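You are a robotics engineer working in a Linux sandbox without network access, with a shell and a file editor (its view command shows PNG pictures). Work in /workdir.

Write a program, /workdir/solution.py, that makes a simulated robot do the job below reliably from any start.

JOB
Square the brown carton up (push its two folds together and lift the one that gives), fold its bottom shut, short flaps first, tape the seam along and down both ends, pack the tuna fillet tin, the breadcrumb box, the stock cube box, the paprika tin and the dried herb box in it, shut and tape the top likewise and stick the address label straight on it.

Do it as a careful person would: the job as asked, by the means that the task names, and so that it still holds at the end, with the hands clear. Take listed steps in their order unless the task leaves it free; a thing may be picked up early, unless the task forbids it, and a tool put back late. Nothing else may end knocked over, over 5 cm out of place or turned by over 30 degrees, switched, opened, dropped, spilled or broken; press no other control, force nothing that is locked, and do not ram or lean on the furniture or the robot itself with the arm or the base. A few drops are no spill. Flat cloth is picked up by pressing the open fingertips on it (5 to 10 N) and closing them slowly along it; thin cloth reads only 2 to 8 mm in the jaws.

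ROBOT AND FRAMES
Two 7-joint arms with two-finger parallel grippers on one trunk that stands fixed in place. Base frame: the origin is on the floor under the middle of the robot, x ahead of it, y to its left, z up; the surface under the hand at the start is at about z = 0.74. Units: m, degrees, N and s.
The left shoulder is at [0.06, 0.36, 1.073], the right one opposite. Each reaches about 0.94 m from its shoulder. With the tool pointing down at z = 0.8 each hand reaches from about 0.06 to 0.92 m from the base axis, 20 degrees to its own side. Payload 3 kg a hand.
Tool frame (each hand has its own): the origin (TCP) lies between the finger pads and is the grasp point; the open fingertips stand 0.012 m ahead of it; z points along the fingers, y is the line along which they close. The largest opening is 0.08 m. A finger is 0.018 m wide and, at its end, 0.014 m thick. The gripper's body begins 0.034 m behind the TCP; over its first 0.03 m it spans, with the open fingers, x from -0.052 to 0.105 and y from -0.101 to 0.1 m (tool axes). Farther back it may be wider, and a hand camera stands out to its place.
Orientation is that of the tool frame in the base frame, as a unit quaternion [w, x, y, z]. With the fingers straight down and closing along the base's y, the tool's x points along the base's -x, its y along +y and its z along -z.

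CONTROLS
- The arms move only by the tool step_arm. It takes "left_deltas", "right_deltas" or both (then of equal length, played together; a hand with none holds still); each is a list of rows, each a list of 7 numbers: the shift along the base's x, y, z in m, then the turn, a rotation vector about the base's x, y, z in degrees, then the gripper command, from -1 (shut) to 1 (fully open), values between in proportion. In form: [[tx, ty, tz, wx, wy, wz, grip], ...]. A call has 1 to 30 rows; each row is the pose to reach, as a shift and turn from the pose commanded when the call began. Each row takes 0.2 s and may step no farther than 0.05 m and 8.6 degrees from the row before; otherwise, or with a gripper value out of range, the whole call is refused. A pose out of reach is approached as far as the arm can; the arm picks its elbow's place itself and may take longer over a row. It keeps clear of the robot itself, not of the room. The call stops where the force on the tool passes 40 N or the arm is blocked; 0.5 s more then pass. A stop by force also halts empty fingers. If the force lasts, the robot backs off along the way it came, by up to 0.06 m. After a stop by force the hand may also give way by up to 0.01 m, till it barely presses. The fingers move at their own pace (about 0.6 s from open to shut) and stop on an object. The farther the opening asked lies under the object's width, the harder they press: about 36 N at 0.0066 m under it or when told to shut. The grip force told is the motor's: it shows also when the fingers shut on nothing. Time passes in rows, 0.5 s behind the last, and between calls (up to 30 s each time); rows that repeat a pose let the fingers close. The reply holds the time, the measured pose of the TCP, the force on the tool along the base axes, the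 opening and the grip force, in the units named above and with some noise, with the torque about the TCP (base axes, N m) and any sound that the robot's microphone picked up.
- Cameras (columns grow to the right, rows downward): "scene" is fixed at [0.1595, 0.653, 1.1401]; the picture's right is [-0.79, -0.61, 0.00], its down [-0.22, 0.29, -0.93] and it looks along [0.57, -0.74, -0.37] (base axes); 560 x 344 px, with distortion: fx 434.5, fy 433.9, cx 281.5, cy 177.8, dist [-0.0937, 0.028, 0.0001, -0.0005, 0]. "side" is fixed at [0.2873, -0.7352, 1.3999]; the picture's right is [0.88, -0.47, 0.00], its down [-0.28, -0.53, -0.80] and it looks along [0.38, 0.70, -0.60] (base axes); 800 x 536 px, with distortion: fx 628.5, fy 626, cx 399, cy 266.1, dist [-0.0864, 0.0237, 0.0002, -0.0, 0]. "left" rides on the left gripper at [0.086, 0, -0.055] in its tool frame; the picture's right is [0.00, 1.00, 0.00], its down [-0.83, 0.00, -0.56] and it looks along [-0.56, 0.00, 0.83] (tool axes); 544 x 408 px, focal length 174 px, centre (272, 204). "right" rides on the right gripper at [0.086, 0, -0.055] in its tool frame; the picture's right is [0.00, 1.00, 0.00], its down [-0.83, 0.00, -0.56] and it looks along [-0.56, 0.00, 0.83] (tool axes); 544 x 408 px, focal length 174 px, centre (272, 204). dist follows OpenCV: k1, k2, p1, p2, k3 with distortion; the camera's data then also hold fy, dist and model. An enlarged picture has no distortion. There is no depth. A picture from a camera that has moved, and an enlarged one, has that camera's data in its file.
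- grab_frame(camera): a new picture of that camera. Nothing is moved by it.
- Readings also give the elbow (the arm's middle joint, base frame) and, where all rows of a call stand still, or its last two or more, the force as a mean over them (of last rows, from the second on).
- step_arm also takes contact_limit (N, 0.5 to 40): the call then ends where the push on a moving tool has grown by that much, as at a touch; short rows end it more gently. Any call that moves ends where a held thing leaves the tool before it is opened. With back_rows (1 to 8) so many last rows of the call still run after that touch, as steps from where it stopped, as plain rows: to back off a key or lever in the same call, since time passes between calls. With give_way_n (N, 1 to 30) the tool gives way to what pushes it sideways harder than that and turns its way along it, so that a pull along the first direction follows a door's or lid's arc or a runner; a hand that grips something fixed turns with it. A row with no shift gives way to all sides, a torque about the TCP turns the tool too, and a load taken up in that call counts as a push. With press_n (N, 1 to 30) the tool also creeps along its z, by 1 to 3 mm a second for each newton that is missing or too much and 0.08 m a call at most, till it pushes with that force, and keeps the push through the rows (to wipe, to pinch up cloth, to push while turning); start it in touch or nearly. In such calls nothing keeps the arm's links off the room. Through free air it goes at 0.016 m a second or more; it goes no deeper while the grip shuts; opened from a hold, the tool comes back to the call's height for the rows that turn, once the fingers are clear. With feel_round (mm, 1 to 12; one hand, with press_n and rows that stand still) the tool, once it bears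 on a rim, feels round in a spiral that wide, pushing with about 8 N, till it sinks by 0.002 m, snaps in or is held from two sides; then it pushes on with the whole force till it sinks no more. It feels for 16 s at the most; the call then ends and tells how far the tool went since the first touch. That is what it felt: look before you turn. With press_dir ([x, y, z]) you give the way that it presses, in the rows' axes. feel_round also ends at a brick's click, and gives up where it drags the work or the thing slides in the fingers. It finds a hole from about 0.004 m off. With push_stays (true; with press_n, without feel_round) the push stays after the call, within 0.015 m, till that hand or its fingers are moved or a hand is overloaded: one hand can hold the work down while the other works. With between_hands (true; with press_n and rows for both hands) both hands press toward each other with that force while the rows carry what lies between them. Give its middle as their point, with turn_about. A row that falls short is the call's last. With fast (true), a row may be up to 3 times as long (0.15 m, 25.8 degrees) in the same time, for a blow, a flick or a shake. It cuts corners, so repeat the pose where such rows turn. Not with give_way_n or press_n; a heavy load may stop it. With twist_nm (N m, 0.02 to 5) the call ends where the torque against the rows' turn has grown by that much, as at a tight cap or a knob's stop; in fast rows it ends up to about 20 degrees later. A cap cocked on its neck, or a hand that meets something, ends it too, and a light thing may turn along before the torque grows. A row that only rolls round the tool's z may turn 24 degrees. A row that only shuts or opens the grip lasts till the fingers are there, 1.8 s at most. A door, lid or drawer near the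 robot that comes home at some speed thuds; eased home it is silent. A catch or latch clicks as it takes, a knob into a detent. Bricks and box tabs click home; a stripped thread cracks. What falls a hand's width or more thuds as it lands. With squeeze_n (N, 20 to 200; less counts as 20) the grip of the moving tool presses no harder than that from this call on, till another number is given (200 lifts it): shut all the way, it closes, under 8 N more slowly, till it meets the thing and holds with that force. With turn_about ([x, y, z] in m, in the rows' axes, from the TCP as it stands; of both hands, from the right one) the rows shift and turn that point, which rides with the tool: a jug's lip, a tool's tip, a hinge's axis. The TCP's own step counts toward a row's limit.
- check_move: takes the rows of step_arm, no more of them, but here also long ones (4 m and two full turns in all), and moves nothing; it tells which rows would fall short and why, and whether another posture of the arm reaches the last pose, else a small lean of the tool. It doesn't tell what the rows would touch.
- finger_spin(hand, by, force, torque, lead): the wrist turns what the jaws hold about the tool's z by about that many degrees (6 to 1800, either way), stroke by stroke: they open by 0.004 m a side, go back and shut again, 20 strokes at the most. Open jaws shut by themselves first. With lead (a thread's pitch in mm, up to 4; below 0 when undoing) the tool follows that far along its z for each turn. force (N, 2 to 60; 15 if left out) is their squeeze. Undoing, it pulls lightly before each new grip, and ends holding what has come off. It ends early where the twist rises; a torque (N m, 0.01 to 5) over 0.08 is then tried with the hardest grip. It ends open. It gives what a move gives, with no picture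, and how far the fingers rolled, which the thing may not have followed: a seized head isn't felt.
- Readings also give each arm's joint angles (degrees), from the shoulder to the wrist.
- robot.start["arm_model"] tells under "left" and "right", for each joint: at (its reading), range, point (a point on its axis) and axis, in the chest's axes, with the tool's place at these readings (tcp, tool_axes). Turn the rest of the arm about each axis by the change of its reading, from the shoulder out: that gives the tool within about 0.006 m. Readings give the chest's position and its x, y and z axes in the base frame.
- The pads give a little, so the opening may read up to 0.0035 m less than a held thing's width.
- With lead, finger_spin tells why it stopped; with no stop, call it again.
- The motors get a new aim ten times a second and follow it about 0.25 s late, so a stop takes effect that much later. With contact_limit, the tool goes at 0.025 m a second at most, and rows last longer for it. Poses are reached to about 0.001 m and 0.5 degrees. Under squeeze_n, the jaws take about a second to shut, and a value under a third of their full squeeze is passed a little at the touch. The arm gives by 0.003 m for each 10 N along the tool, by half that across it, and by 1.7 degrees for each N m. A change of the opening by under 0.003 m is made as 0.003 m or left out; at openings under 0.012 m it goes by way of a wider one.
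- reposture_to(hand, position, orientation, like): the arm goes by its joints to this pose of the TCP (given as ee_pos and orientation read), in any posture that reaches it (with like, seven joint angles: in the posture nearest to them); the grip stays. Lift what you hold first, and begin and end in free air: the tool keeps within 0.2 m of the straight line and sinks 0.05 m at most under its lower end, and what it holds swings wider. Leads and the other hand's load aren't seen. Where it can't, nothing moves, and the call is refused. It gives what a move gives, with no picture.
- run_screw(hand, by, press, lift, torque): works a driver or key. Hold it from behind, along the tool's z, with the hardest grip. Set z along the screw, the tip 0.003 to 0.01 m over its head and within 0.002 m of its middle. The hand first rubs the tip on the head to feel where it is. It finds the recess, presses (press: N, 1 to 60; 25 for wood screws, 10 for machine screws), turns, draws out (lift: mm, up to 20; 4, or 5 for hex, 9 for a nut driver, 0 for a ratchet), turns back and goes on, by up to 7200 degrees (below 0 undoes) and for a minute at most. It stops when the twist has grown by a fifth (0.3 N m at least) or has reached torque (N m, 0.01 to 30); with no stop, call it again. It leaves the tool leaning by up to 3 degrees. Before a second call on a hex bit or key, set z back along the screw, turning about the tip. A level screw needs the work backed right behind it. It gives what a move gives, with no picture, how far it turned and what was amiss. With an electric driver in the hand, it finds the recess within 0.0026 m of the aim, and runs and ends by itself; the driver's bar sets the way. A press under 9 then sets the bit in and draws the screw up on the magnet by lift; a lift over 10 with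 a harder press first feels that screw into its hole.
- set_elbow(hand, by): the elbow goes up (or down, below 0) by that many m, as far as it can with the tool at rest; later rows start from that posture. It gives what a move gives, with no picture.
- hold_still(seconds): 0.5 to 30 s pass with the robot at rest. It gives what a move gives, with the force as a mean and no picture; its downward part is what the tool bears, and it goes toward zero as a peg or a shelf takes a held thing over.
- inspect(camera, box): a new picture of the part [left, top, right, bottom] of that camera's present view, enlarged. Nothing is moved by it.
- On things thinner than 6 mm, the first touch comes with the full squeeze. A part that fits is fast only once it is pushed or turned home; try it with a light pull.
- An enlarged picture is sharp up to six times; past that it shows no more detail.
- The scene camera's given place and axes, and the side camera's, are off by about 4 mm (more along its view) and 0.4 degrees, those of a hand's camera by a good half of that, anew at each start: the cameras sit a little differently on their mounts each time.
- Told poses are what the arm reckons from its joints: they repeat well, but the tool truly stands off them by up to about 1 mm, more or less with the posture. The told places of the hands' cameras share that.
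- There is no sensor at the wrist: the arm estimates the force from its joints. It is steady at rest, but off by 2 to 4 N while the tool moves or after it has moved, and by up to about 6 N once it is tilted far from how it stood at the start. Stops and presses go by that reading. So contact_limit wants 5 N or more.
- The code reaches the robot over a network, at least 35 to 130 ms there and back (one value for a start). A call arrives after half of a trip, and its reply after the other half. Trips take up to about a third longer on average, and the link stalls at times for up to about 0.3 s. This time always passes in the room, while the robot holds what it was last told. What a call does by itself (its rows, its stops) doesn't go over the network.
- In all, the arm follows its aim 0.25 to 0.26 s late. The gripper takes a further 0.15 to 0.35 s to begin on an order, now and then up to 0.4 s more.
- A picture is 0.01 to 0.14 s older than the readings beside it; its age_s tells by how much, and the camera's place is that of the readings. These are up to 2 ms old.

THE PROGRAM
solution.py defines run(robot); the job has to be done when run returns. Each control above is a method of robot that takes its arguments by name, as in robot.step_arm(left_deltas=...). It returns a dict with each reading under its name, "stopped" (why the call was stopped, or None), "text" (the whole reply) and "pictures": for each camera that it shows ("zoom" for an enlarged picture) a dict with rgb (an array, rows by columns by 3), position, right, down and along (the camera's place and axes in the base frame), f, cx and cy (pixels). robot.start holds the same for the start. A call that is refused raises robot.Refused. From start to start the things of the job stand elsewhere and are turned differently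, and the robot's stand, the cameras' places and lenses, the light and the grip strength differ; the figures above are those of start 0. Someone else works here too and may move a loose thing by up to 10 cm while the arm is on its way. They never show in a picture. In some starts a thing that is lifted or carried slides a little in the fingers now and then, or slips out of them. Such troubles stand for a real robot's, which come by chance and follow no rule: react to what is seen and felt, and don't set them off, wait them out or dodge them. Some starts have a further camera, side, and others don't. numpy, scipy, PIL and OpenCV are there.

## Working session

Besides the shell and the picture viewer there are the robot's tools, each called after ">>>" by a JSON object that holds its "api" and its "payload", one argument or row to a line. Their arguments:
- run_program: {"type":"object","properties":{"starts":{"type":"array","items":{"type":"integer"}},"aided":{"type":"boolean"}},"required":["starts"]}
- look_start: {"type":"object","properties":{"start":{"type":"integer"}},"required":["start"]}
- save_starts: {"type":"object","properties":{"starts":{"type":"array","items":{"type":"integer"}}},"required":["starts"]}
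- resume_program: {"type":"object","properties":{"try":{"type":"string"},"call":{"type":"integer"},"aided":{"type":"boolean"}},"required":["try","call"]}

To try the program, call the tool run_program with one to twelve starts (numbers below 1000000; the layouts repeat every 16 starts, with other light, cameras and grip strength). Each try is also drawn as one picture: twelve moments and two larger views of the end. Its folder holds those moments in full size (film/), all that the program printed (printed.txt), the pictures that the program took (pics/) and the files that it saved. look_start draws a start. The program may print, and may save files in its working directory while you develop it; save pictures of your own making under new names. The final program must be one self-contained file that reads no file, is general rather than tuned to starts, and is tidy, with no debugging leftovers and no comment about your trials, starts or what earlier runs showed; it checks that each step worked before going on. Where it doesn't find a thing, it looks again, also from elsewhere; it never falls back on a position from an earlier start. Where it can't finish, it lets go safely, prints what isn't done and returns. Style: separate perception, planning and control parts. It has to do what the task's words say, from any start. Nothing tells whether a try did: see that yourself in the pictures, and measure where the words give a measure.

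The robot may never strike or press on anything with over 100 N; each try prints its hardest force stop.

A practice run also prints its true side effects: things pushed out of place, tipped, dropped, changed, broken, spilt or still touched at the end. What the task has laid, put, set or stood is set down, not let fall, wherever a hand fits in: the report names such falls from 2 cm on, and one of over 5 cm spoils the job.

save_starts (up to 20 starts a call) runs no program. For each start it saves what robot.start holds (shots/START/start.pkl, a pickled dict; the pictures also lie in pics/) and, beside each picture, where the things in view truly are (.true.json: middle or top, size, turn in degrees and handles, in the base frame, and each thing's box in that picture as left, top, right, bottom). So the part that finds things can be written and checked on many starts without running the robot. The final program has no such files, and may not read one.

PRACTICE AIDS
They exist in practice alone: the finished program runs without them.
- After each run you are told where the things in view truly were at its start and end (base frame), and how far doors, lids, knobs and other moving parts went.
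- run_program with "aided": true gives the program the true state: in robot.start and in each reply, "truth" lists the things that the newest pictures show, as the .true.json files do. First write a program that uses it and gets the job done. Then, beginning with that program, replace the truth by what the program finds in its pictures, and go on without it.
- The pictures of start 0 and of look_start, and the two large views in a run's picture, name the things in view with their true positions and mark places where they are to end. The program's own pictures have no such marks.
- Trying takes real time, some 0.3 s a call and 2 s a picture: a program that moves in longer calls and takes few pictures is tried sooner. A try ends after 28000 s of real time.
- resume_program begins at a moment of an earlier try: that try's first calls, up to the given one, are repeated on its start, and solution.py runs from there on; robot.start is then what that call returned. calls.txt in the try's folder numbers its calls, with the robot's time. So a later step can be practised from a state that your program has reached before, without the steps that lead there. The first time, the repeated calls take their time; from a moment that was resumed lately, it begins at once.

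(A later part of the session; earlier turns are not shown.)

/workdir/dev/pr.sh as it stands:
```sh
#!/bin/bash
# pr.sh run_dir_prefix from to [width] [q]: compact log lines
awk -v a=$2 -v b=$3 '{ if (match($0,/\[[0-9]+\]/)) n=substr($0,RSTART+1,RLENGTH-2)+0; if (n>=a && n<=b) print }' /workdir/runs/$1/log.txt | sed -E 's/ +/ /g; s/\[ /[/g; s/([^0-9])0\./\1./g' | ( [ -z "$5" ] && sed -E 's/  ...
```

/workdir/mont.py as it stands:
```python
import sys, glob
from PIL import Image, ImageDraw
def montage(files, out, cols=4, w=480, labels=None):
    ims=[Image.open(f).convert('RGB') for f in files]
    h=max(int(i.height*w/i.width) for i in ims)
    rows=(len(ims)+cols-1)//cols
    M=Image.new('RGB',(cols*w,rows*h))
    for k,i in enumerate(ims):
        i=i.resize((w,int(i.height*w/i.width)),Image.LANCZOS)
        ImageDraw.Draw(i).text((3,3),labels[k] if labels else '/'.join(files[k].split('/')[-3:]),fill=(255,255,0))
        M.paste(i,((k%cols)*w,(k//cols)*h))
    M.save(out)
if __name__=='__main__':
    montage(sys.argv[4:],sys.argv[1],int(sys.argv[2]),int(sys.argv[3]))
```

```bash
cd /workdir; dev/pr.sh 115_start161 0 24 150 q | grep -v find_seat; dev/pr.sh 115_start161 28 38 100;  dev/pr.sh 115_start161 66 110 130 | grep -v find_seat; python mont.py v/a.png 3 520 $(ls runs/115_start161/pics/*_zoom.png | tail -4 | head -1) $(ls runs/115_start161/film/*.png | tail -2)
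```

```text
 [2] skim R p[.752 -.441 1.047] F[-1 -2 -4] o22 g33 q-22,55,-5,62,81,115,39 
 [4] skim R p[.62 -.638 1.041] F[-3 0 -4] o22 g33 q-38,58,-12,57,74,135,55 
 [6] skim R p[.62 -.639 .956] F[-1 -1 -5] o22 g33 q-38,66,-12,54,71,133,49 
 [8] skim R p[.619 -.582 .796] F[1 0 -4] o22 g33 q4,38,-25,114,27,34,-39 
 [10] skim R p[.674 -.664 .794] F[0 0 -4] o22 g33 q-6,49,-24,92,25,45,-54 
 [11] put_gun_down R p[.674 -.664 .771] F[-1 1 0] o22 g33 q-7,51,-22,92,26,42,-54 
 [12] put_gun_down R p[.673 -.664 .772] F[0 0 0] o50 g0 q-7,51,-22,92,26,42,-54 
 [13] put_gun_down R p[.673 -.664 1.05 ] F[0 -1 2] o50 g0 q-2,28,-31,86,15,69,-48 
 [14] locate R p[.635 -.482 1.11 ] F[0 0 0] o80 g0 q-3,9,-16,101,22,77,-115 
 LOCATE [15] seen (.6342,-.3131) yaw 1.7 skew 91.2 flaps [90 90 90 88] s.93 | true None
 [16] search R p[.66 -.609 1.05 ] F[-2 1 1] o80 g0 q3,21,-30,96,11,66,-30 
 find_gun [17] Gun(hub=array([.737, -.62 , .79 ]), yaw=14.25600273019834)
 [18] take_gun R p[.662 -.665 .922] F[0 0 2] o50 g0 q-6,34,-24,96,16,53,-50 
 find_gun [19] Gun(hub=array([.737, -.618, .79 ]), yaw=14.530614883402928)
 [20] take_gun R p[.673 -.661 .818] F[-1 -1 0] o50 g0 q-7,45,-22,94,21,45,-52 
 [21] take_gun R p[.672 -.661 .771] F[-1 0 0] o50 g0 q-9,50,-20,93,23,41,-53 
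 [22] take_gun R p[.673 -.661 .771] F[-1 0 1] o22 g32 q-9,50,-20,93,22,41,-53 
 [23] take_gun R p[.672 -.661 .796] F[0 0 -5] o22 g33 q-8,47,-20,94,22,43,-53 
 [24] lay_tape R p[.62 -.64 .955] F[-2 -1 -4] o22 g33 q-34,65,-16,48,61,131,43 
 [28] lay_tape R p[.798 -.31 1.052] F[-2 -2 -3] o22 g33 
 find_seat [29] [-.005 -.001 . ]
 [30] roll R p[.79 -.311 1.049] F[-2 0 -5] o22 g33 
 [31] roll R p[.782 -.311 1.049] F[-2 0 -5] o22 g33 
 [32] roll R p[.78 -.311 1.049] F[-2 0 -5] o22 g33 
 [33] roll R p[.779 -.311 1.049] F[-1 -1 -6] o22 g33 
 [34] roll R p[.777 -.31 1.049] F[2 -1 -5] o22 g33 
 [35] roll R p[.775 -.311 1.049] F[3 -1 -4] o22 g33 heard: rip 
 [36] roll R p[.774 -.311 1.062] F[3 -2 -5] o22 g33 heard: rip 
 [37] roll R p[.774 -.311 1.08 ] F[2 -1 -5] o22 g33 heard: rip 
 [38] roll R p[.782 -.31 1.087] F[-3 -2 -4] o22 g33 
 [66] roll R p[.379 -.32 1.033] F[-1 0 -6] o22 g33 
 [67] roll R p[.388 -.32 1.034] F[-2 -2 -5] o22 g33 
 [68] roll R p[.39 -.32 1.033] F[-2 -1 -4] o22 g33 
 [69] roll R p[.391 -.32 1.033] F[-2 -1 -3] o22 g34 
 [70] roll R p[.393 -.32 1.034] F[-2 -2 -4] o22 g33 
 [71] roll R p[.396 -.32 1.032] F[-3 -1 -4] o22 g33 
 [72] roll R p[.397 -.32 1.033] F[-6 -2 -4] o22 g34 heard: rip 
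 [73] roll R p[.397 -.319 1.022] F[-7 -3 -3] o22 g33 heard: rip 
 [74] roll R p[.398 -.319 1.006] F[-7 -2 -3] o22 g33 heard: rip 
 [75] roll R p[.408 -.319 1.014] F[-7 -2 -5] o22 g32 
 [76] roll R p[.418 -.319 1.02 ] F[-8 -1 -3] o22 g33 heard: snap 
 [77] roll R p[.384 -.32 1.021] F[1 -2 -4] o22 g33 
 [78] withdraw_gun R p[.377 -.481 1.04 ] F[-3 -2 -3] o22 g33 
 [80] skim R p[.62 -.635 1.04 ] F[-3 -1 -3] o22 g33 
 [82] skim R p[.62 -.637 .955] F[-1 -1 -3] o22 g33 
 [84] skim R p[.617 -.582 .796] F[0 -1 -2] o22 g33 
 [86] skim R p[.672 -.664 .794] F[-1 0 -3] o22 g33 
 [87] put_gun_down R p[.673 -.664 .771] F[-2 -1 2] o22 g33 
 [88] put_gun_down R p[.673 -.664 .771] F[-2 -2 -1] o50 g0 
 [89] put_gun_down R p[.672 -.664 1.05 ] F[0 -1 2] o50 g0 
!! use True
 [90] search R p[.659 -.608 1.05 ] F[-1 0 0] o80 g0 
 find_gun [91] Gun(hub=array([.737, -.62 , .79 ]), yaw=14.595298275973224)
 [92] take_gun R p[.663 -.664 .923] F[-1 -1 2] o50 g0 
 find_gun [93] Gun(hub=array([.737, -.619, .79 ]), yaw=14.678032151552609)
 [94] take_gun R p[.674 -.661 .817] F[-2 -1 2] o50 g0 
 [95] take_gun R p[.673 -.661 .772] F[-2 2 -1] o50 g0 
 [96] take_gun R p[.673 -.661 .772] F[-4 0 0] o22 g33 
 [97] take_gun R p[.673 -.661 .796] F[-1 0 -4] o22 g33 
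 [98] R p[.62 -.603 .92 ] F[-1 -1 -4] o22 g33 
 [99] R p[.62 -.604 .921] F[-1 -1 1] o40 g0 
 [100] put_gun_down R p[.619 -.603 .921] F[-1 -1 0] o50 g0 
 [101] put_gun_down R p[.619 -.603 1.051] F[-3 1 1] o50 g0 
 [102] search R p[.66 -.608 1.051] F[-2 0 1] o80 g0 
 find_gun [103] None
 [104] search R p[.66 -.498 1.051] F[-3 0 1] o80 g0 
 find_gun [105] None
 [106] search R p[.66 -.699 1.05 ] F[-1 1 1] o80 g0 
 find_gun [107] None
 [108] search R p[.66 -.379 1.05 ] F[-4 -1 1] o80 g0 
 find_gun [109] None
!! the tape gun is not to be seen
```

View /workdir/v/a.png

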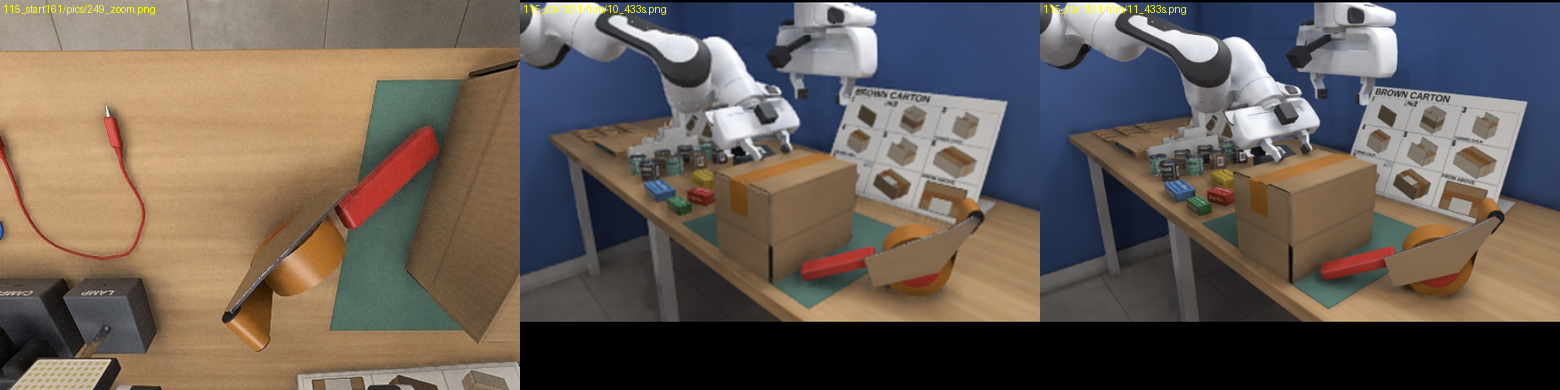

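```bash
cd /workdir && sed -n '/^class View/,/^def fit_edges/p' src/b_perception.py | head -110; cat dev/t_152.py | head -30; sed -n '/^def find_gun/,$p' dev/tail.py | head; grep -n "find_gun" dev/tail.py
```

```text
class View:
    """A picture of a hand's camera, with its geometry and its colours."""

    def __init__(self, picture, gains, mount):
        self.picture = picture
        self.focal = picture["f"]
        self.middle = np.array([picture["cx"], picture["cy"]]) - 0.5
        self.origin, self.axes = self.placed(mount)
        rgb = cv2.GaussianBlur(picture["rgb"].astype(np.float32) / 255 * gains, (0, 0), 0.7)
        red, green, blue = cv2.split(rgb)
        total = red + green + blue + 0.01
        self.shape = total.shape
        self.brightness = total / 3
        warm, leafy = (red - blue) / total, (green - (red + blue) / 2) / total * 2.5
        self.warm, self.leafy, self.deep_red = warm, leafy, (warm > 0.12) & (leafy < -0.17)
        self.greener = 3 * (green - red * WOOD[1] / WOOD[0])        # than wood or cardboard, in light or shade
        self.tone = np.dstack([self.greener, 2 * (blue - red * WOOD[2] / WOOD[0]), self.brightness])
        self.unlike, self.vivid = {}, {}
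        for colour, ((x0, y0), (x1, y1)) in COLOURS.items():
            x, y, dx, dy = warm - x0, leafy - y0 * 2.5, x1 - x0, (y1 - y0) * 2.5
            depth = np.clip((x * dx + y * dy) / (dx * dx + dy * dy), 0, 1)
            self.unlike[colour], self.vivid[colour] = np.hypot(x - depth * dx, y - depth * dy), depth * self.brightness
        self.least_unlike = np.min(list(self.unlike.values()), axis=0)
        self.white = (self.brightness > 0.55) & (self.unlike["grey"] < 0.07)

    def placed(self, mount):
        """The camera's place and axes, given the shift and turn of its mount."""
        axes = np.array([self.picture[name] for name in ("right", "down", "along")])
        turn = Rotation.from_rotvec(np.radians(mount[3:])).as_matrix()
        return np.array(self.picture["position"]) + mount[:3] @ axes, turn @ axes

    def pixels(self, points, mount=None):
        origin, axes = (self.origin, self.axes) if mount is None else self.placed(mount)
        local = (points - origin) @ axes.T
        return self.middle + self.focal * local[..., :2] / np.maximum(local[..., 2:], 1e-2)

    def on_plane(self, pixels, z):
        rays = (np.asarray(pixels, float) - self.middle) / self.focal @ self.axes[:2] + self.axes[2]
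        return self.origin + rays * (z - self.origin[2]) / np.minimum(rays[..., 2:], -1e-3)

    def scale(self, points):
        """Pixels per metre at these points."""
        return self.focal / np.maximum((points - self.origin) @ self.axes[2], 1e-2)

    def shows(self, pixels, margin=0):
        return np.all((pixels >= margin) & (pixels <= np.array(self.shape[::-1]) - 1 - margin), axis=-1)

    def sample(self, image, pixels):
        places = pixels.reshape(len(pixels), -1, 2).astype(np.float32)
        values = cv2.remap(image.astype(np.float32), places, None, cv2.INTER_LINEAR)
        return values.reshape(pixels.shape[:-1] + image.shape[2:])

    def mask(self, colour):
        return (self.unlike[colour] <= self.least_unlike) & (self.brightness > 0.1)

    def share(self, colour, points):
        """How much of each of these points shows this colour."""
        return self.sample(self.mask(colour), self.pixels(points))

    def outlines(self, colour, least_area, vivid):
        """The convex outlines of the patches of one colour that are at least this vivid."""
        mask = self.mask(colour) & (self.vivid[colour] >= vivid)
        if colour in FRINGES:
            mask &= ~morph(morph(self.mask(FRINGES[colour]), cv2.MORPH_OPEN, 5), cv2.MORPH_DILATE, 7)
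        mask |= self.white & morph(morph(mask, cv2.MORPH_OPEN, 3), cv2.MORPH_DILATE, 9)       # print and gloss
        core = morph(morph(mask, cv2.MORPH_CLOSE, 3), cv2.MORPH_OPEN, 5)
        rim = self.unlike[colour] < np.minimum(self.unlike["brown"], self.unlike["mat"])
        return hulls(morph(core, cv2.MORPH_CLOSE, 9) | (morph(core, cv2.MORPH_DILATE, 5) & rim), least_area)

    def inside(self, outline):
        return cv2.fillConvexPoly(np.zeros(self.shape, np.uint8), outline.astype(np.int32), 1) > 0

    def covered(self, box):
        """The part of the picture that a box takes up."""
        return self.inside(cv2.convexHull(self.pixels(box.corners()).astype(np.float32))[:, 0])

    def edges_near(self, ends, reach, image):
        """For short strokes in the picture: their normals, the offset of the best edge and its strength."""
        tangents = ends[:, 1] - ends[:, 0]
        tangents /= np.linalg.norm(tangents, axis=1, keepdims=True) + 1e-9
        normals = tangents[:, ::-1] * [1, -1]
        offsets = np.arange(-reach - 1.5, reach + 1.6, 0.5)
        places = ends[:, :1] + normals[:, None] * offsets[:, None]
        profile = np.mean([self.sample(image, places + tangents[:, None] * slide) for slide in (-3, -1, 1, 3)], axis=0)
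        steps = np.linalg.norm((profile[:, 6:] - profile[:, :-6]).reshape(len(ends), len(offsets) - 6, -1), axis=2)
        best = np.argmax(steps * (1 - 0.4 * (offsets[3:-3] / reach) ** 2), axis=1)
        return normals, offsets[3:-3][best], steps.max(axis=1) * self.shows(places[:, [0, -1]], 3).all(axis=1)


def fit_box(view, outline, size, height_spread=0.0, shaded=0.0):
    """The box of this size that fits an outline, which may lack this share of its sides; and the misfit in metres."""
    angles = np.arange(0, 360, 10)
    directions = np.array([cos(angles), sin(angles)])
    extent = (outline @ directions).max(axis=0)

    def box_of(values):
        return Box(at_height(values, TABLE + size[2] / 2 + height_spread * abs(values[3])), values[2], size)

    def misfit(values):
        corners = box_of(values).corners()
        reach = view.pixels(corners) @ directions
        whole, top = reach.max(axis=0), reach[1::2].max(axis=0)
        excess = whole - extent - shaded * np.clip(whole - extent, 0, whole - top)
        return np.r_[excess / view.scale(corners[1]) * 1000, values[3]]

    rough = view.on_plane(outline.mean(axis=0), TABLE + size[2] / 2)
    best = min((least_squares(misfit, (*rough[:2], yaw, 0.1), loss="soft_l1", x_scale=(0.01, 0.01, 10, 1), max_nfev=25)
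                for yaw in (0, 60, 120)), key=lambda result: result.cost)
    return box_of(best.x), np.sqrt(np.mean(best.fun ** 2)) / 1000

from src import *
import pickle
D=pickle.load(open('/workdir/runs/097_start152/data.pkl','rb'))
ims=[]
for d in D:
    if 366<=d['call']<=381:
        ims.append(cv2.putText(cv2.resize(d['picture']['rgb'],(450,338)),f"{d['call']} {d['who'][-1]}",(3,14),0,0.5,(255,255,0)))
        print(d['call'],d['who'],find_gun(View(d['picture'],d['gains'],d['mount'])),np.round(d['pose'][0],3))
ims=(ims+[ims[0]*0]*6)[:6]
cv2.imwrite('/workdir/v/a.png',np.vstack([np.hstack(ims[:3]),np.hstack(ims[3:])])[...,::-1])
70:find_seat, seam_is_taped, end_is_taped, lies_in, find_gun = map(noisy, (find_seat, seam_is_taped, end_is_taped, lies_in, find_gun))
```

```bash
cd /workdir; wc -l src/*.py; cat /tmp/exp.py; cat build.py
```

```text
   226 src/a_geometry.py
   507 src/b_perception.py
   486 src/c_planning.py
   179 src/d_control.py
   672 src/e_job.py
  2070 total
resumed('/workdir/runs/111_start161/state4.pkl')(job)
job.carton=carton=Carton(0.6345,-0.3127,1.6,91.2,on_flaps=True,flaps=(90,)*4)
arms.aim['left']=arms.aim['left']._replace(opening=0.06)
job.gun_home=job.gun=Gun(np.array([.738,-.623,.79]),13.6)
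job.put_gun_down()
print('!! use', job.use_gun())
sw=gun_swing(carton)
try:
  for k in (3,4,4.5,5):
    job.take_gun()
    i=int(k); f=k-i; yaw=np.interp(15*k, (0, 45, 90), (0, -65, -90))
    path=sw[:i+1]+([Pose((sw[i].point+sw[i+1].point)/2, rotation(heading(90+yaw),15*k)@down(yaw))] if f else [])
    arms.move('right',*path,step=GENTLE)
    with suppress(Stalled): arms.grip('right',0.04)
    job.put_gun_down()
    job.look_for_gun(); print('!! dropped at',15*k,job.gun)
  job.return_gun()
except Stalled as e: print('!!',e)
"""python build.py            -> final solution.py
   python build.py 'args'     -> with the dev tail, calling dev_run(robot, args)"""
import glob,sys
s=''.join(open(f).read() for f in sorted(glob.glob('/workdir/src/*.py')))
if len(sys.argv)>1: s+=open('/workdir/dev/tail.py').read()+f'\ndef run(robot): dev_run(robot, {sys.argv[1]})\n'
if len(sys.argv)>2: s+='\ndef experiment(job):\n    arms=job.arms\n'+''.join('    '+l for l in open(sys.argv[2]))
compile(s,'solution.py','exec'); open('/workdir/solution.py','w').write(s); print(len(s.splitlines()),'lines')
```

```bash
cd /workdir; cat src/e_job.py
```

```text
# =============================================================================
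# The job
# =============================================================================

class Job:
    """The steps of the job. Each begins with a look, so that it can be tried again."""

    def __init__(self, robot):
        self.arms = Arms(robot)
        self.eyes = Eyes(self.arms)
        self.mat = self.card = self.carton = self.views = self.label = self.clutter = None
        self.gun = self.gun_home = self.seat = self.hanging = None
        self.goods = dict.fromkeys(GOODS)       # those still to be packed, as last seen
        self.taped = False                      # whether the upper flaps are

    def steps(self):
        return [("look the bench over", self.survey),
                ("square the carton up", self.square_up),
                ("stand the carton on end", self.stand_up),
                ("fold the bottom's short flaps", self.fold_short_flaps),
                ("shut and tape the bottom", self.seal),
                ("turn the carton over", self.turn_over),
                ("spread the top's long flaps", self.open_top),
                *((f"pack the {name}", partial(self.pack, name)) for name in GOODS),
                ("fold the top's short flaps", self.fold_short_flaps),
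                ("shut and tape the top", self.seal),
                ("lay the label on the carton", self.lay_label),
                ("press the label down", self.press_label)]

    # ---- looking --------------------------------------------------------------------------------

    def survey(self):
        for y in (-0.3, -0.5, -0.15):
            self.arms.travel({"left": above("left", 0.6, y + 0.45), "right": above("right", 0.6, y)})
            views = [self.eyes.wide(hand) for hand in HANDS]
            self.mat = find_mat(views[1])
            if self.mat is not None:
                break
        expect(self.mat is not None, "the mat is not to be seen")
        self.arms.travel({hand: beside(hand, work_spot(self.mat)) for hand in HANDS})
        views += [self.eyes.zoom(hand, mat_box(self.mat).corners(), 0.025) for hand in HANDS]
        self.eyes.mounts, self.mat = calibrate_mounts(views, HANDS * 2, self.mat)
        self.card, self.clutter = find_card(views[1], self.mat), Clutter(self.mat)
        self.look_for_gun()
        expect(self.look_at_goods("label"), "the label is not to be seen")

    def search(self, hand, places, reach, find):
        """Look at the bench round each place in turn, until the thing is found."""
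        for x, y in places:
            self.arms.travel({hand: above(hand, min(x - 0.04, 0.68), y)})
            found = find(self.eyes.zoom(hand, Box(np.array([x, y, TABLE + 0.04]), 0, (*reach, 0.08)).corners()))
            if found is not None:
                return found
        return None

    def look_for_gun(self):
        places = [(0.7, self.mat[1] - offset) for offset in (0.33, 0.22, 0.42, 0.1)]
        gun = self.search("right", places, (0.42, 0.3), find_gun)
        expect(gun, "the tape gun is not to be seen")
        self.gun = gun

    def look_at_goods(self, wanted):
        """Note where the goods, the label and the clutter are; gives the wanted thing, if it shows from anywhere."""
        def note(view):
            found = {name: find_good(view, name, name == wanted) for name in self.goods}
            self.goods.update({name: box for name, box in found.items() if box})
            found["label"] = find_label(view, LABEL_HEIGHT)
            self.label = found["label"] or self.label
            if self.label:
                carton = carton_boxes(self.carton) if self.carton and not self.carton.lying else []
                known = [*filter(None, self.goods.values()), *label_boxes(self.label), mat_box(self.mat), *carton]
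                self.clutter.update(view, known)
            return found[wanted]

        places = [(x, self.mat[1] + offset) for x, offset in ((0.73, 0.35), (0.66, 0.28), (0.73, 0.48), (0.6, 0.45))]
        return self.search("left", places, (0.44, 0.44), note)

    def obstacles(self, but=None):
        goods = [box for name, box in self.goods.items() if name != but]
        return list(filter(None, [self.card, self.clutter, *gun_boxes(self.gun), *label_boxes(self.label), *goods]))

    def locate(self, guess, unsure=(), hands=HANDS, skew_spread=3, others=()):
        """Find the carton, which has about this shape or one of the others, from beside it."""
        for margin, aside in ((0.06 if others else 0.008, 0), (0.1, 0), (0.1, -0.06)):
            self.arms.move_both({hand: beside(hand, guess.centre + X * aside) for hand in hands})
            self.views = [self.eyes.zoom(hand, carton_strokes(guess)[:, 0], margin) for hand in hands]
            carton, support = max((find_carton(self.views, shape, self.mat, unsure, skew_spread) for shape in (guess, *others)),
                                  key=lambda found: found[1])
            if support > 0.55 and np.linalg.norm(carton.centre - guess.centre) < margin + 0.03:
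                break
        if "left" in hands:
            self.arms.shift("left", Y * 0.1)
        expect(support > 0.55, "the carton is not to be seen as it should be")
        self.carton = carton
        return carton

    def locate_flat(self):
        for x, margin in ((0.62, 0.045), (0.56, 0.12), (0.68, 0.12)):
            self.arms.travel({"right": above("right", x, self.mat[1])})
            views = [self.eyes.zoom("right", mat_box(self.mat).corners(), margin)]
            guess = place_carton(views, Carton(*self.mat[:2], -90, FLAT_SKEW, lying=True), self.mat, 60)
            self.carton, support = fit_carton(views, guess, 0.1, 0.1)
            if support > 0.5:
                return self.carton
        raise Stalled("the flat carton is not to be seen")

    # ---- squaring up ----------------------------------------------------------------------------

    def square_up(self):
        if self.carton and self.carton.skew > 62:
            return
        goal = plan_squaring(self.mat, self.obstacles())
        merit = partial(squaring_merit, mat=self.mat, obstacles=self.obstacles())
        for slides in range(6):
            flat = self.locate_flat()
            near = np.linalg.norm(flat.centre - goal.centre) < 0.015 and abs(flat.yaw - goal.yaw) < 2.5 + 0.5 * slides
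            if near and merit(flat) > merit(goal) - 0.003 * (1 + slides):
                break
            self.slide_flat(flat, goal)
        else:
            raise Stalled("the flat carton does not slide into place")
        arms, path = self.arms, Squaring(flat)
        apart = path.both(FLAT_SKEW, -0.013)
        arms.travel({hand: shifted(pose, Z * 0.012) for hand, pose in apart.items()})
        arms.move_both(apart, path.both(FLAT_SKEW, 0.016), step=0.004, rest=2)
        arms.move_both(*(path.both(angle, 0.016) for angle in (4, 6, 8, 10, 13, 16, 20)), step=0.003)
        expect(-arms.force("left") @ flat.along > 12, "the fold does not rise")
        arms.move_both(*(path.both(angle, np.interp(angle, (66, 72), (0.004, 0.002)), np.interp(angle, (66, 84), (0, 0.005)))
                         for angle in range(24, 85, 6)), step=0.01, rest=1)
        arms.shift("left", Z * 0.003 - flat.along * 0.012, Z * 0.1 - flat.along * 0.05)
        arms.travel({"left": beside("left", flat.centre + Y * 0.1)})
        # Card springs back, so the folds are bent well past square.
        arms.move("right", *(path.right(angle, 0, np.interp(angle, (100, 125), (0.005, 0.007)))
                             for angle in (*range(90, 130, 6), 134)), step=0.015, rest=1)
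        arms.move("right", *(path.right(angle, 0, np.interp(angle, (100, 125), (-0.003, 0.005)))
                             for angle in range(128, 73, -6)), step=0.015, rest=1)
        arms.shift("right", flat.along * 0.03 + Z * 0.05, flat.along * 0.03 + Z * 0.15)
        expect(self.locate(path.result(76), skew_spread=8).skew > 62, "the carton does not stay open")

    def slide_flat(self, flat, goal):
        arms = self.arms
        arms.travel({"right": Pose(at_height(flat.centre, MAT + 0.028), down(flat.yaw + 90), OPEN)})
        arms.move("right", Pose(), press_n=6, rest=8)
        arms.move("right", *sliding(flat, goal, self.mat, arms.aim["right"].point[2]), press_n=6, step=0.01, turn=2)
        arms.shift("right", Z * 0.1)

    def stand_up(self):
        """Take the carton by a flap and stand it on the work spot."""
        arms, carton = self.arms, self.carton
        goal = Carton(*work_spot(self.mat)[:2], 6, carton.skew, on_flaps=True)
        if np.linalg.norm(carton.centre - goal.centre) < 0.025 and abs(carton.yaw - goal.yaw) < 10:
            return
        grasp = pinch(carton, upper_hinge(carton), 60) if carton.lying else standing(carton)
        back = -grasp.frame[:, 2]
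        under = np.cross(grasp.frame[:, 2], carton.along) * carton.lying
        arms.travel({"left": beside("left", goal.centre + Y * 0.15),
                     "right": shifted(grasp, back * 0.08 + Z * 0.06)._replace(opening=OPEN)})
        arms.move("right", shifted(grasp, under * 0.015 + back * 0.05), shifted(grasp, under * 0.015))
        arms.move("right", shifted(grasp, under * 0.01)._replace(opening=0.03), grasp._replace(opening=SHUT),
                  step=0.003, rest=3)
        try:
            expect(arms.pose("right").opening > 0.0015, "the fingers miss the flap")
            arms.move("right", *(standing_up(carton) if carton.lying else [shifted(grasp, Z * 0.04)]))
            arms.move("right", shifted(standing(goal), Z * 0.025), rest=1)
            arms.move("right", shifted(standing(goal), -Z * 0.008), step=0.004, contact_limit=8)
        finally:
            arms.grip("right", 0.04)
        arms.shift("right", Z * 0.07)
        arms.park("right")
        self.locate(goal)

    # ---- flaps ----------------------------------------------------------------------------------

    def spread_long_flaps(self, angle):
        """Bend both long flaps outward, so that a hand has room between them."""
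        def fingers(angle, radius, gap=0.0):
            return {hand: spreading(self.carton, hand, angle, radius, gap) for hand in HANDS}

        inside = fingers(0, 0.058, 0.012)
        self.arms.move_both({hand: shifted(pose, Z * 0.055) for hand, pose in inside.items()}, inside)
        self.arms.move_both(*(fingers(bend, np.interp(bend, (60, 70), (0.058, 0.05)))
                              for bend in (*range(0, angle, 10), angle)), step=0.008, rest=1)
        sprung = 0.55 * (angle - 8)
        self.arms.move_both(*(fingers(bend, 0.055) for bend in np.arange(angle - 10, sprung - 20, -10)), step=0.015)
        self.arms.move_both({hand: shifted(self.arms.aim[hand], Z * 0.08 + Y * SIDE[hand] * 0.02) for hand in HANDS})
        self.locate(self.carton.with_folds(left=-sprung, right=-sprung), HANDS)

    def open_top(self):
        self.spread_long_flaps(165)
        expect(max(self.carton.fold(hand) for hand in HANDS) < -70, "the long flaps do not stay spread")

    def fold_short_flaps(self):
        self.locate(self.carton, WALLS)
        if max(self.carton.fold(hand) for hand in HANDS) > -25:
            self.spread_long_flaps(80)
        for name in ("near", "far"):
            carton, start = self.carton, self.carton.fold(name)
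            if start > 48:
                continue
            tips = [folding_short(carton, name, angle)
                    for angle in (start, *(a for a in (5, 10, 15, 22, *range(30, 101, 10)) if a > start + 2))]
            self.arms.move("right", shifted(tips[0], Z * 0.04), shifted(tips[0], Z * 0.008), rest=2)
            self.arms.move("right", *tips, step=0.006)
            self.arms.move("right", *(folding_short(carton, name, angle) for angle in (110, 120, 125)),
                           step=0.005, rest=1, contact_limit=18)
            self.arms.move("right", *(folding_short(carton, name, angle) for angle in range(110, 49, -10)), step=0.012)
            self.arms.shift("right", Z * 0.09)
            self.locate(replace(carton.with_folds(**{name: 62}), skew=max(carton.skew, 86)), [name])
            expect(self.carton.fold(name) > 48, f"the {name} flap does not stay folded")

    def fold_long_flap(self, hand, offset=0.0):
        carton, start = self.carton, self.carton.fold(hand)
        outward = carton.wall(hand)[1]
        behind = folding_long(carton, hand, start - 21, offset)
        self.arms.move(hand, shifted(behind, Z * 0.12 + outward * 0.06), shifted(behind, outward * 0.05), behind)
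        self.arms.move(hand, *(folding_long(carton, hand, angle, offset) for angle in np.arange(90, start - 15, -10)[::-1]),
                       step=0.009, rest=1)

    def shut_long_flaps(self):
        """Fold the long flaps over the short ones; the left hand ends holding both down at the near end."""
        arms, carton = self.arms, self.carton
        if carton.fold("right") < 0:
            hold = holding_short(carton)
            arms.move("right", shifted(hold, Z * 0.1), shifted(hold, Z * 0.045))
            arms.move("right", hold, step=0.008, rest=1)
            self.fold_long_flap("left")
            arms.shift("right", Z * 0.12, Z * 0.12 - carton.across * 0.15)
        else:
            self.fold_long_flap("left")
        self.fold_long_flap("right", 0.05)
        arms.move("right", folding_long(carton, "right", 96, 0.05), step=0.004)
        arms.move("left", on_lid(carton, -0.04, 0.027, 0.002), on_lid(carton, -0.06, 0.02, 0.002, 20),
                  on_lid(carton, -0.07, 0, 0.002, 45), step=0.01, turn=4)
        arms.move("left", on_lid(carton, -0.07, 0, -0.006, 45), step=0.004, rest=1)
        arms.shift("right", Z * 0.05 - carton.across * 0.05, Z * 0.1 - carton.across * 0.16)

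    # ---- taping ---------------------------------------------------------------------------------

    def seal(self):
        self.return_gun()
        if min(self.carton.fold(hand) for hand in HANDS) < 65 or not self.looks_taped():
            self.shut_long_flaps()
            for _ in range(3):
                if self.use_gun():
                    break
                self.arms.hold_down("left", 12)
            self.arms.shift("left", (Z + Y) * 0.05, Z * 0.12 + Y * 0.12)
            self.return_gun()
            expect(self.looks_taped(), "the tape does not cover the seam and both ends")
        self.taped = True

    def use_gun(self):
        """Tape the flaps that the left hand holds down; tells whether the gun got to the end."""
        self.locate(replace(self.carton, flaps=(90,) * 4), hands=["right"])
        self.take_gun()
        try:
            self.lay_tape()
            return True
        except Stalled as trouble:
            print(f"Trying again: {trouble}.")
            return False
        finally:
            self.put_gun_down()

    def looks_taped(self):
        carton = self.locate(replace(self.carton, flaps=(90,) * 4))
        taped = seam_is_taped(self.views, carton)
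        for name in ("near", "far") if taped else ():
< truncated lines 271-380 >
...d, 0, 0], np.array(place, float)
        for place in place + np.outer(np.arange(0, depth, 0.002), inward):
            if self.roll(place):
                return place + inward * 0.001
            if (self.arms.force("right") - self.hanging)[2] > 10:
                return place - inward * 0.001
        # Against a wall a weak grip yields too soon; the more the handle is twisted in it, the harder it bites.
        twist = np.array([0, 0, 0, 3 * inward[0]])
        while twist.any() and abs(place[3]) < 17:
            place = place + twist
            if self.roll(place):
                return place + twist
        raise Stalled("the tape does not take")

    def roll_along_top(self, place, until, lean):
        """Roll toward the robot, bearing down more wherever the roll falls silent."""
        silent, count = 0.0, int((place[0] - until) / 0.012) + 1
        stride = np.array([until - place[0], 0, lean - place[2], 0]) / count
        for _ in range(count):
            place = place + stride
            silent = 0.0 if self.roll(place, step=0.007) else silent - stride[0]
            if silent > 0.03:
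                place, silent = self.start_strip(place, (0, -1), 0.008), 0.0
        return place

    def lay_tape(self):
        """Up the far wall, along the seam, down the near wall, and cut."""
        arms, carton = self.arms, self.carton
        arms.move("right", *gun_swing(carton), step=GENTLE)
        self.check_seat()
        arms.move("right", *(seated(pose, self.seat) for pose in round_corner(carton)), step=0.01)
        self.check_seat()
        self.roll((END + 0.022, -0.04, 5), step=GENTLE)
        along, _, _, twist = self.start_strip((END + 0.014, -0.04, 5, 0), (-1, 0), 0.02)
        self.roll(*((along, height, 5, twist) for height in (-0.04, -TAB, -0.027)))
        if not self.roll((along, -0.009, 5, twist)):
            along = self.start_strip((along - 0.001, -0.009, 5, twist), (-1, 0), 0.006)[0]
        self.roll((along, -0.007, 5), (along + 0.009, -0.002, 5))
        self.check_seat()
        self.roll((along + 0.006, 0.013, 10), (END, 0.017, 15), (END - 0.012, 0.017, 25))
        place = self.start_strip((END - 0.012, 0.015, 25, 0), (0, -1), 0.022)
        place = self.roll_along_top(place, 0.02, 25)
        side = on_lid(carton, 0.02, 0.055, 0.004)
        arms.shift("left", Z * 0.02, Z * 0.05 + carton.across * 0.1)
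        arms.move("left", shifted(side, Z * 0.03 + carton.across * 0.06), side)
        arms.hold_down("left", 14)
        place = self.roll_along_top(place, -0.04, 50)
        height = self.roll_along_top(place, 0.004 - END, 50)[1]
        self.roll((0.004 - END, height + 0.009, 50), (-END - 0.02, height + 0.009, 50),
                  (-END - 0.029, 0.004, 50), (-END - 0.029, -0.018, 50))
        along, _, _, twist = self.start_strip((-END - 0.021, -0.018, 50, 0), (1, 0), 0.02)
        if not self.roll((along, -0.012, 50, twist), (along, -0.029, 50, twist)):
            along, _, _, twist = self.start_strip((along + 0.001, -0.029, 50, twist), (1, 0), 0.006)
        self.roll((along, -TAB, 50, twist))
        for lean in range(46, 25, -4):
            self.roll((along, -TAB, lean, twist))
            if "snap" in arms.heard:
                break
        self.roll((along, -TAB, lean), (along - 0.035, -TAB, lean), step=0.01)

    # ---- turning over ---------------------------------------------------------------------------

    def turn_over(self):
        carton, spot = self.carton, work_spot(self.mat)
        if not carton.on_flaps:
            return
        on_end = spot + X * 0.01 + Z * (END - BOARD / 2)
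        self.turn_quarter(carton.centre - carton.along * 0.03, carton.yaw, -50, on_end + Z * 0.03)
        upright = Carton(*spot[:2], 0, 180 - carton.skew)
        self.turn_quarter(on_end + [-0.024, 0, 0.04], 0, -80, upright.centre + [0.04, 0, 0.0255])
        self.carton, self.taped = upright, False
        self.locate(upright, WALLS)

    def turn_quarter(self, start, yaw, roll, goal):
        """Clamp the long walls at one point, tip the carton away from the robot, and set that point down at the goal."""
        def raised(poses, height):
            return {hand: shifted(pose, Z * height) for hand, pose in poses.items()}

        arms, squeeze, lift = self.arms, -0.004, MAT + 0.195
        arms.move_both(raised(clamping(start, yaw, roll, 0.045), 0.08), clamping(start, yaw, roll, 0.016))
        arms.move_both(clamping(start, yaw, roll, squeeze), step=0.005, rest=1)
        expect((arms.force("left") - arms.force("right"))[1] > 6, "the hands do not meet the carton")
        tipping = [clamping(at_height(start + (goal - start) * share, lift), yaw * (1 - share), roll + 90 * share, squeeze)
                   for share in np.linspace(0, 1, 7)]
        arms.move_both(*tipping, clamping(goal + Z * 0.01, 0, roll + 90, squeeze), step=0.02, turn=5)
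        arms.move_both(clamping(goal, 0, roll + 90, squeeze), clamping(goal, 0, roll + 90, 0.012), step=0.004)
        arms.move_both(raised(clamping(goal, 0, roll + 90, 0.047), 0.08))

    # ---- packing --------------------------------------------------------------------------------

    def pack(self, name):
        spot, tried = work_spot(self.mat), []
        for _ in range(10):
            kind, plan = self.approach(name, tried)
            if plan and kind == "drag":
                self.drag(plan)
            elif plan:
                self.transfer(plan, kind == "pack")
                if kind == "pack" and self.shows_inside(name, plan.hand):
                    break
            elif self.shows_inside(name, "right"):
                break
            else:
                self.shove(spot[1] - 0.1 if self.carton.y > spot[1] - 0.05 else spot[1])
                tried.clear()
        else:
            raise Stalled("it does not get into the carton")
        if abs(self.carton.y - spot[1]) > 0.03:
            self.shove(spot[1])
        del self.goods[name]
        for hand in () if self.goods else HANDS:
            self.arms.park(hand)

    def approach(self, name, tried):
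        """Hover over a thing with a move for it that has not been tried; gives its kind and poses, if there is one."""
        look_round = True
        for _ in range(6):
            if look_round:
                self.arms.park("right")
                if not self.look_at_goods(name):
                    break
            box = self.goods[name]
            kind, plan = plan_packing(name, box, self.carton, self.obstacles(but=name) + carton_boxes(self.carton), tried)
            if plan is None:
                break
            try:
                seen = self.look_closely(name, plan)
            except Stalled:
                seen = None
            shift = np.linalg.norm(seen.centre - box.centre) if seen else 1.0
            if shift < 0.006 and seen.size == box.size:
                tried.append(plan)
                seen = replace(seen, yaw=box.yaw + wrap(seen.yaw - box.yaw, 180))
                return kind, plan._replace(grasp=carried(plan.grasp, box, seen))
            if seen is None or seen.size != box.size and not look_round:
                tried.append(plan)
            self.goods[name], look_round = seen or box, shift > 0.025
        return None, None

    def look_closely(self, name, plan):
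        box = self.goods[name]
        self.arms.park(OTHER[plan.hand])
        hover = shifted(plan.grasp, -plan.grasp.frame[:, 2] * 0.11)
        self.arms.travel({plan.hand: within_reach(plan.hand, hover)}, CARRY + 0.06)
        return find_good(self.eyes.zoom(plan.hand, box.corners(), 0.025), name, True)

    def shows_inside(self, name, hand):
        self.arms.park(OTHER[hand])
        frame = self.arms.aim[hand].frame if self.arms.aim[hand].frame[2, 2] < -0.99 else down()
        self.arms.travel({hand: within_reach(hand, peering(self.carton, frame))}, CARRY + 0.04)
        return lies_in(self.eyes.zoom(hand, self.carton.panels()[::3, 0], 0.04), self.carton, name)

    def shove(self, y):
        """Slide the open carton aside, to get at what lies under its flap, or back."""
        arms, path = self.arms, shoving(self.carton, y)
        arms.park("left")
        arms.travel({"right": shifted(path[0], Z * 0.045)})
        expect(not arms.move("right", path[0], step=0.004, contact_limit=10), "the hand does not fit between the flaps")
        arms.move("right", *path[1:], step=0.008)
        arms.shift("right", Z * 0.12)
        self.locate(replace(self.carton, y=y, yaw=0))

    def drag(self, plan):
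        arms, (_, hand, press, release) = self.arms, plan
        back = -press.frame[:, 2]
        try:
            arms.move(hand, shifted(press, back * 0.05))
            expect(not arms.move(hand, shifted(press, back * 0.02), shifted(press, Z * 0.005), step=0.004, contact_limit=10),
                   "the hand lands on something")
            arms.move(hand, Pose(), press_n=5, press_dir=[0, 0, -1], rest=6)
            goal = Pose(at_height(release.point, arms.aim[hand].point[2]))
            arms.move(hand, goal, press_n=5, press_dir=[0, 0, -1], step=0.008)
        except Stalled as trouble:
            print(f"Trying again: {trouble}.")
        arms.back_off(hand)

    def transfer(self, plan, inside):
        """Pick a thing up and set it down, or back where it was if the way is barred."""
        arms, (_, hand, grasp, release) = self.arms, plan
        try:
            self.pick(hand, grasp)
            self.put(hand, release, inside)
        except Stalled as trouble:
            print(f"Trying again: {trouble}.")
            if arms.holds(hand, 0.018):
                self.put(hand, grasp, False)
                self.locate(self.carton, WALLS)
            arms.back_off(hand)

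    def pick(self, hand, grasp):
        arms, back = self.arms, -grasp.frame[:, 2]
        arms.move(hand, shifted(grasp, back * 0.05))
        expect(not arms.move(hand, grasp, step=0.004, contact_limit=10), "the fingers land on something")
        expect(arms.grip(hand, SHUT) > 0.018, "the fingers shut on nothing")
        arms.move(hand, Pose(grasp.point + Z * 0.01), Pose(grasp.point + Z * 0.01 + back * 0.07), step=GENTLE)

    def put(self, hand, release, inside):
        arms = self.arms
        over = Pose(at_height(release.point, max(CARRY, release.point[2] + 0.03)), release.frame)
        arms.travel({hand: shifted(over, self.carton.across * 0.16) if inside else over}, CARRY)
        arms.move(hand, over, Pose(at_height(over.point, 0.88) if inside else release.point + Z * 0.015))
        arms.move(hand, Pose(release.point), step=0.005, contact_limit=10)
        expect(not inside or arms.pose(hand).point[2] < self.carton.lid[2], "the hand does not fit between the flaps")
        arms.grip(hand, release.opening - 0.004)
        arms.move(hand, Pose(release.point - release.frame[:, 2] * 0.11))

    # ---- label ----------------------------------------------------------------------------------

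    def lay_label(self):
        if self.label is None and self.label_on_lid():
            return
        arms, carton, path = self.arms, self.carton, laying_label(self.carton)
        arms.park("right")
        if self.look_at_goods("label"):
            self.take_label()
        expect(self.label is None, "the label is not to be seen")      # once taken, it clings to a finger
        arms.travel({"left": shifted(path[0], Z * 0.04 - carton.along * 0.018)._replace(opening=SHUT)}, carton.lid[2] + 0.15)
        arms.move("left", *path, step=0.005, turn=3, rest=3)
        arms.batch = 5      # short calls from here on, as the controller may break long ones off
        arms.grip("left", 0.012)
        arms.shift("left", -carton.along * 0.03, step=0.003)
        arms.shift("left", Z * 0.05 - carton.along * 0.06, step=0.016)
        expect(self.label_on_lid(), "the label does not lie on the carton")

    def take_label(self):
        arms, grasp, ahead = self.arms, label_grasp(self.label), heading(self.label.yaw)
        arms.travel({"left": shifted(grasp, Z * 0.06 - ahead * 0.08)})
        arms.move("left", shifted(grasp, -ahead * 0.04))
        arms.move("left", grasp, step=0.008, rest=1)
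        arms.grip("left", SHUT)
        self.label = None
        arms.shift("left", Z * 0.01 - ahead * 0.02, Z * 0.04 - ahead * 0.05, Z * 0.1 - ahead * 0.1, step=0.006)

    def label_on_lid(self):
        carton = self.carton
        aside = Pose(at_height([0.6, carton.y + 0.34], CRUISE))
        for back in (0, 0.05):
            self.arms.move_both({"left": aside, "right": above("right", carton.x - back, carton.y)})
            label = find_label(self.eyes.zoom("right", carton_strokes(carton)[:, 0]), carton.lid[2])
            if label:
                return label
        return None

    def press_label(self):
        """Dab the label down along its length; a wipe would drag the carton."""
        arms, carton = self.arms, self.carton
        for along in (-0.04, 0, 0.04):
            dab = Pose(label_place(carton) + carton.along * along + Z * TIP, down(carton.yaw), 0.03)
            arms.travel({"right": shifted(dab, Z * 0.01)}, carton.lid[2] + 0.03)
            arms.move("right", shifted(dab, -Z * 0.003), step=0.004, rest=1)
        label = self.label_on_lid()
        expect(label and abs(label.yaw - carton.yaw) < 6, "the label does not lie straight on the carton")

    # ---- when a step stalls ---------------------------------------------------------------------

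    def attempt(self, title, step):
        """Try a step up to three times; tells whether it was done."""
        for tries in range(3):
            try:
                if tries:
                    self.take_stock()
                step()
                return True
            except Stalled as trouble:
                print(f"Could not {title}: {trouble}.")
                self.let_go()
        return False

    def let_go(self):
        for move, hand in product((self.arms.back_off, self.arms.park), HANDS):
            with suppress(Stalled):
                move(hand)

    def take_stock(self):
        """See how the carton was left."""
        known = self.carton
        if known and known.lying:
            upended = [Carton(*work_spot(self.mat)[:2], yaw, 75, on_flaps=True) for yaw in (-75, 0)]
            self.locate(known, skew_spread=8, others=[*upended, *(replace(known, skew=skew) for skew in range(15, 80, 15))])
        elif known and self.taped:
            self.locate(known, others=[Carton(*work_spot(self.mat)[:2], 0)] if known.on_flaps else [])
        elif known:
            self.locate(known, WALLS, others=[replace(known, flaps=(62, 30, 62, 30))])


def run(robot):
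    job = Job(robot)
    steps = job.steps()
    for index, (title, step) in enumerate(steps):
        if not job.attempt(title, step):
            print("Not done: " + "; ".join(title for title, _ in steps[index:]) + ".")
            return
    print("The carton is packed, taped and labelled.")
```

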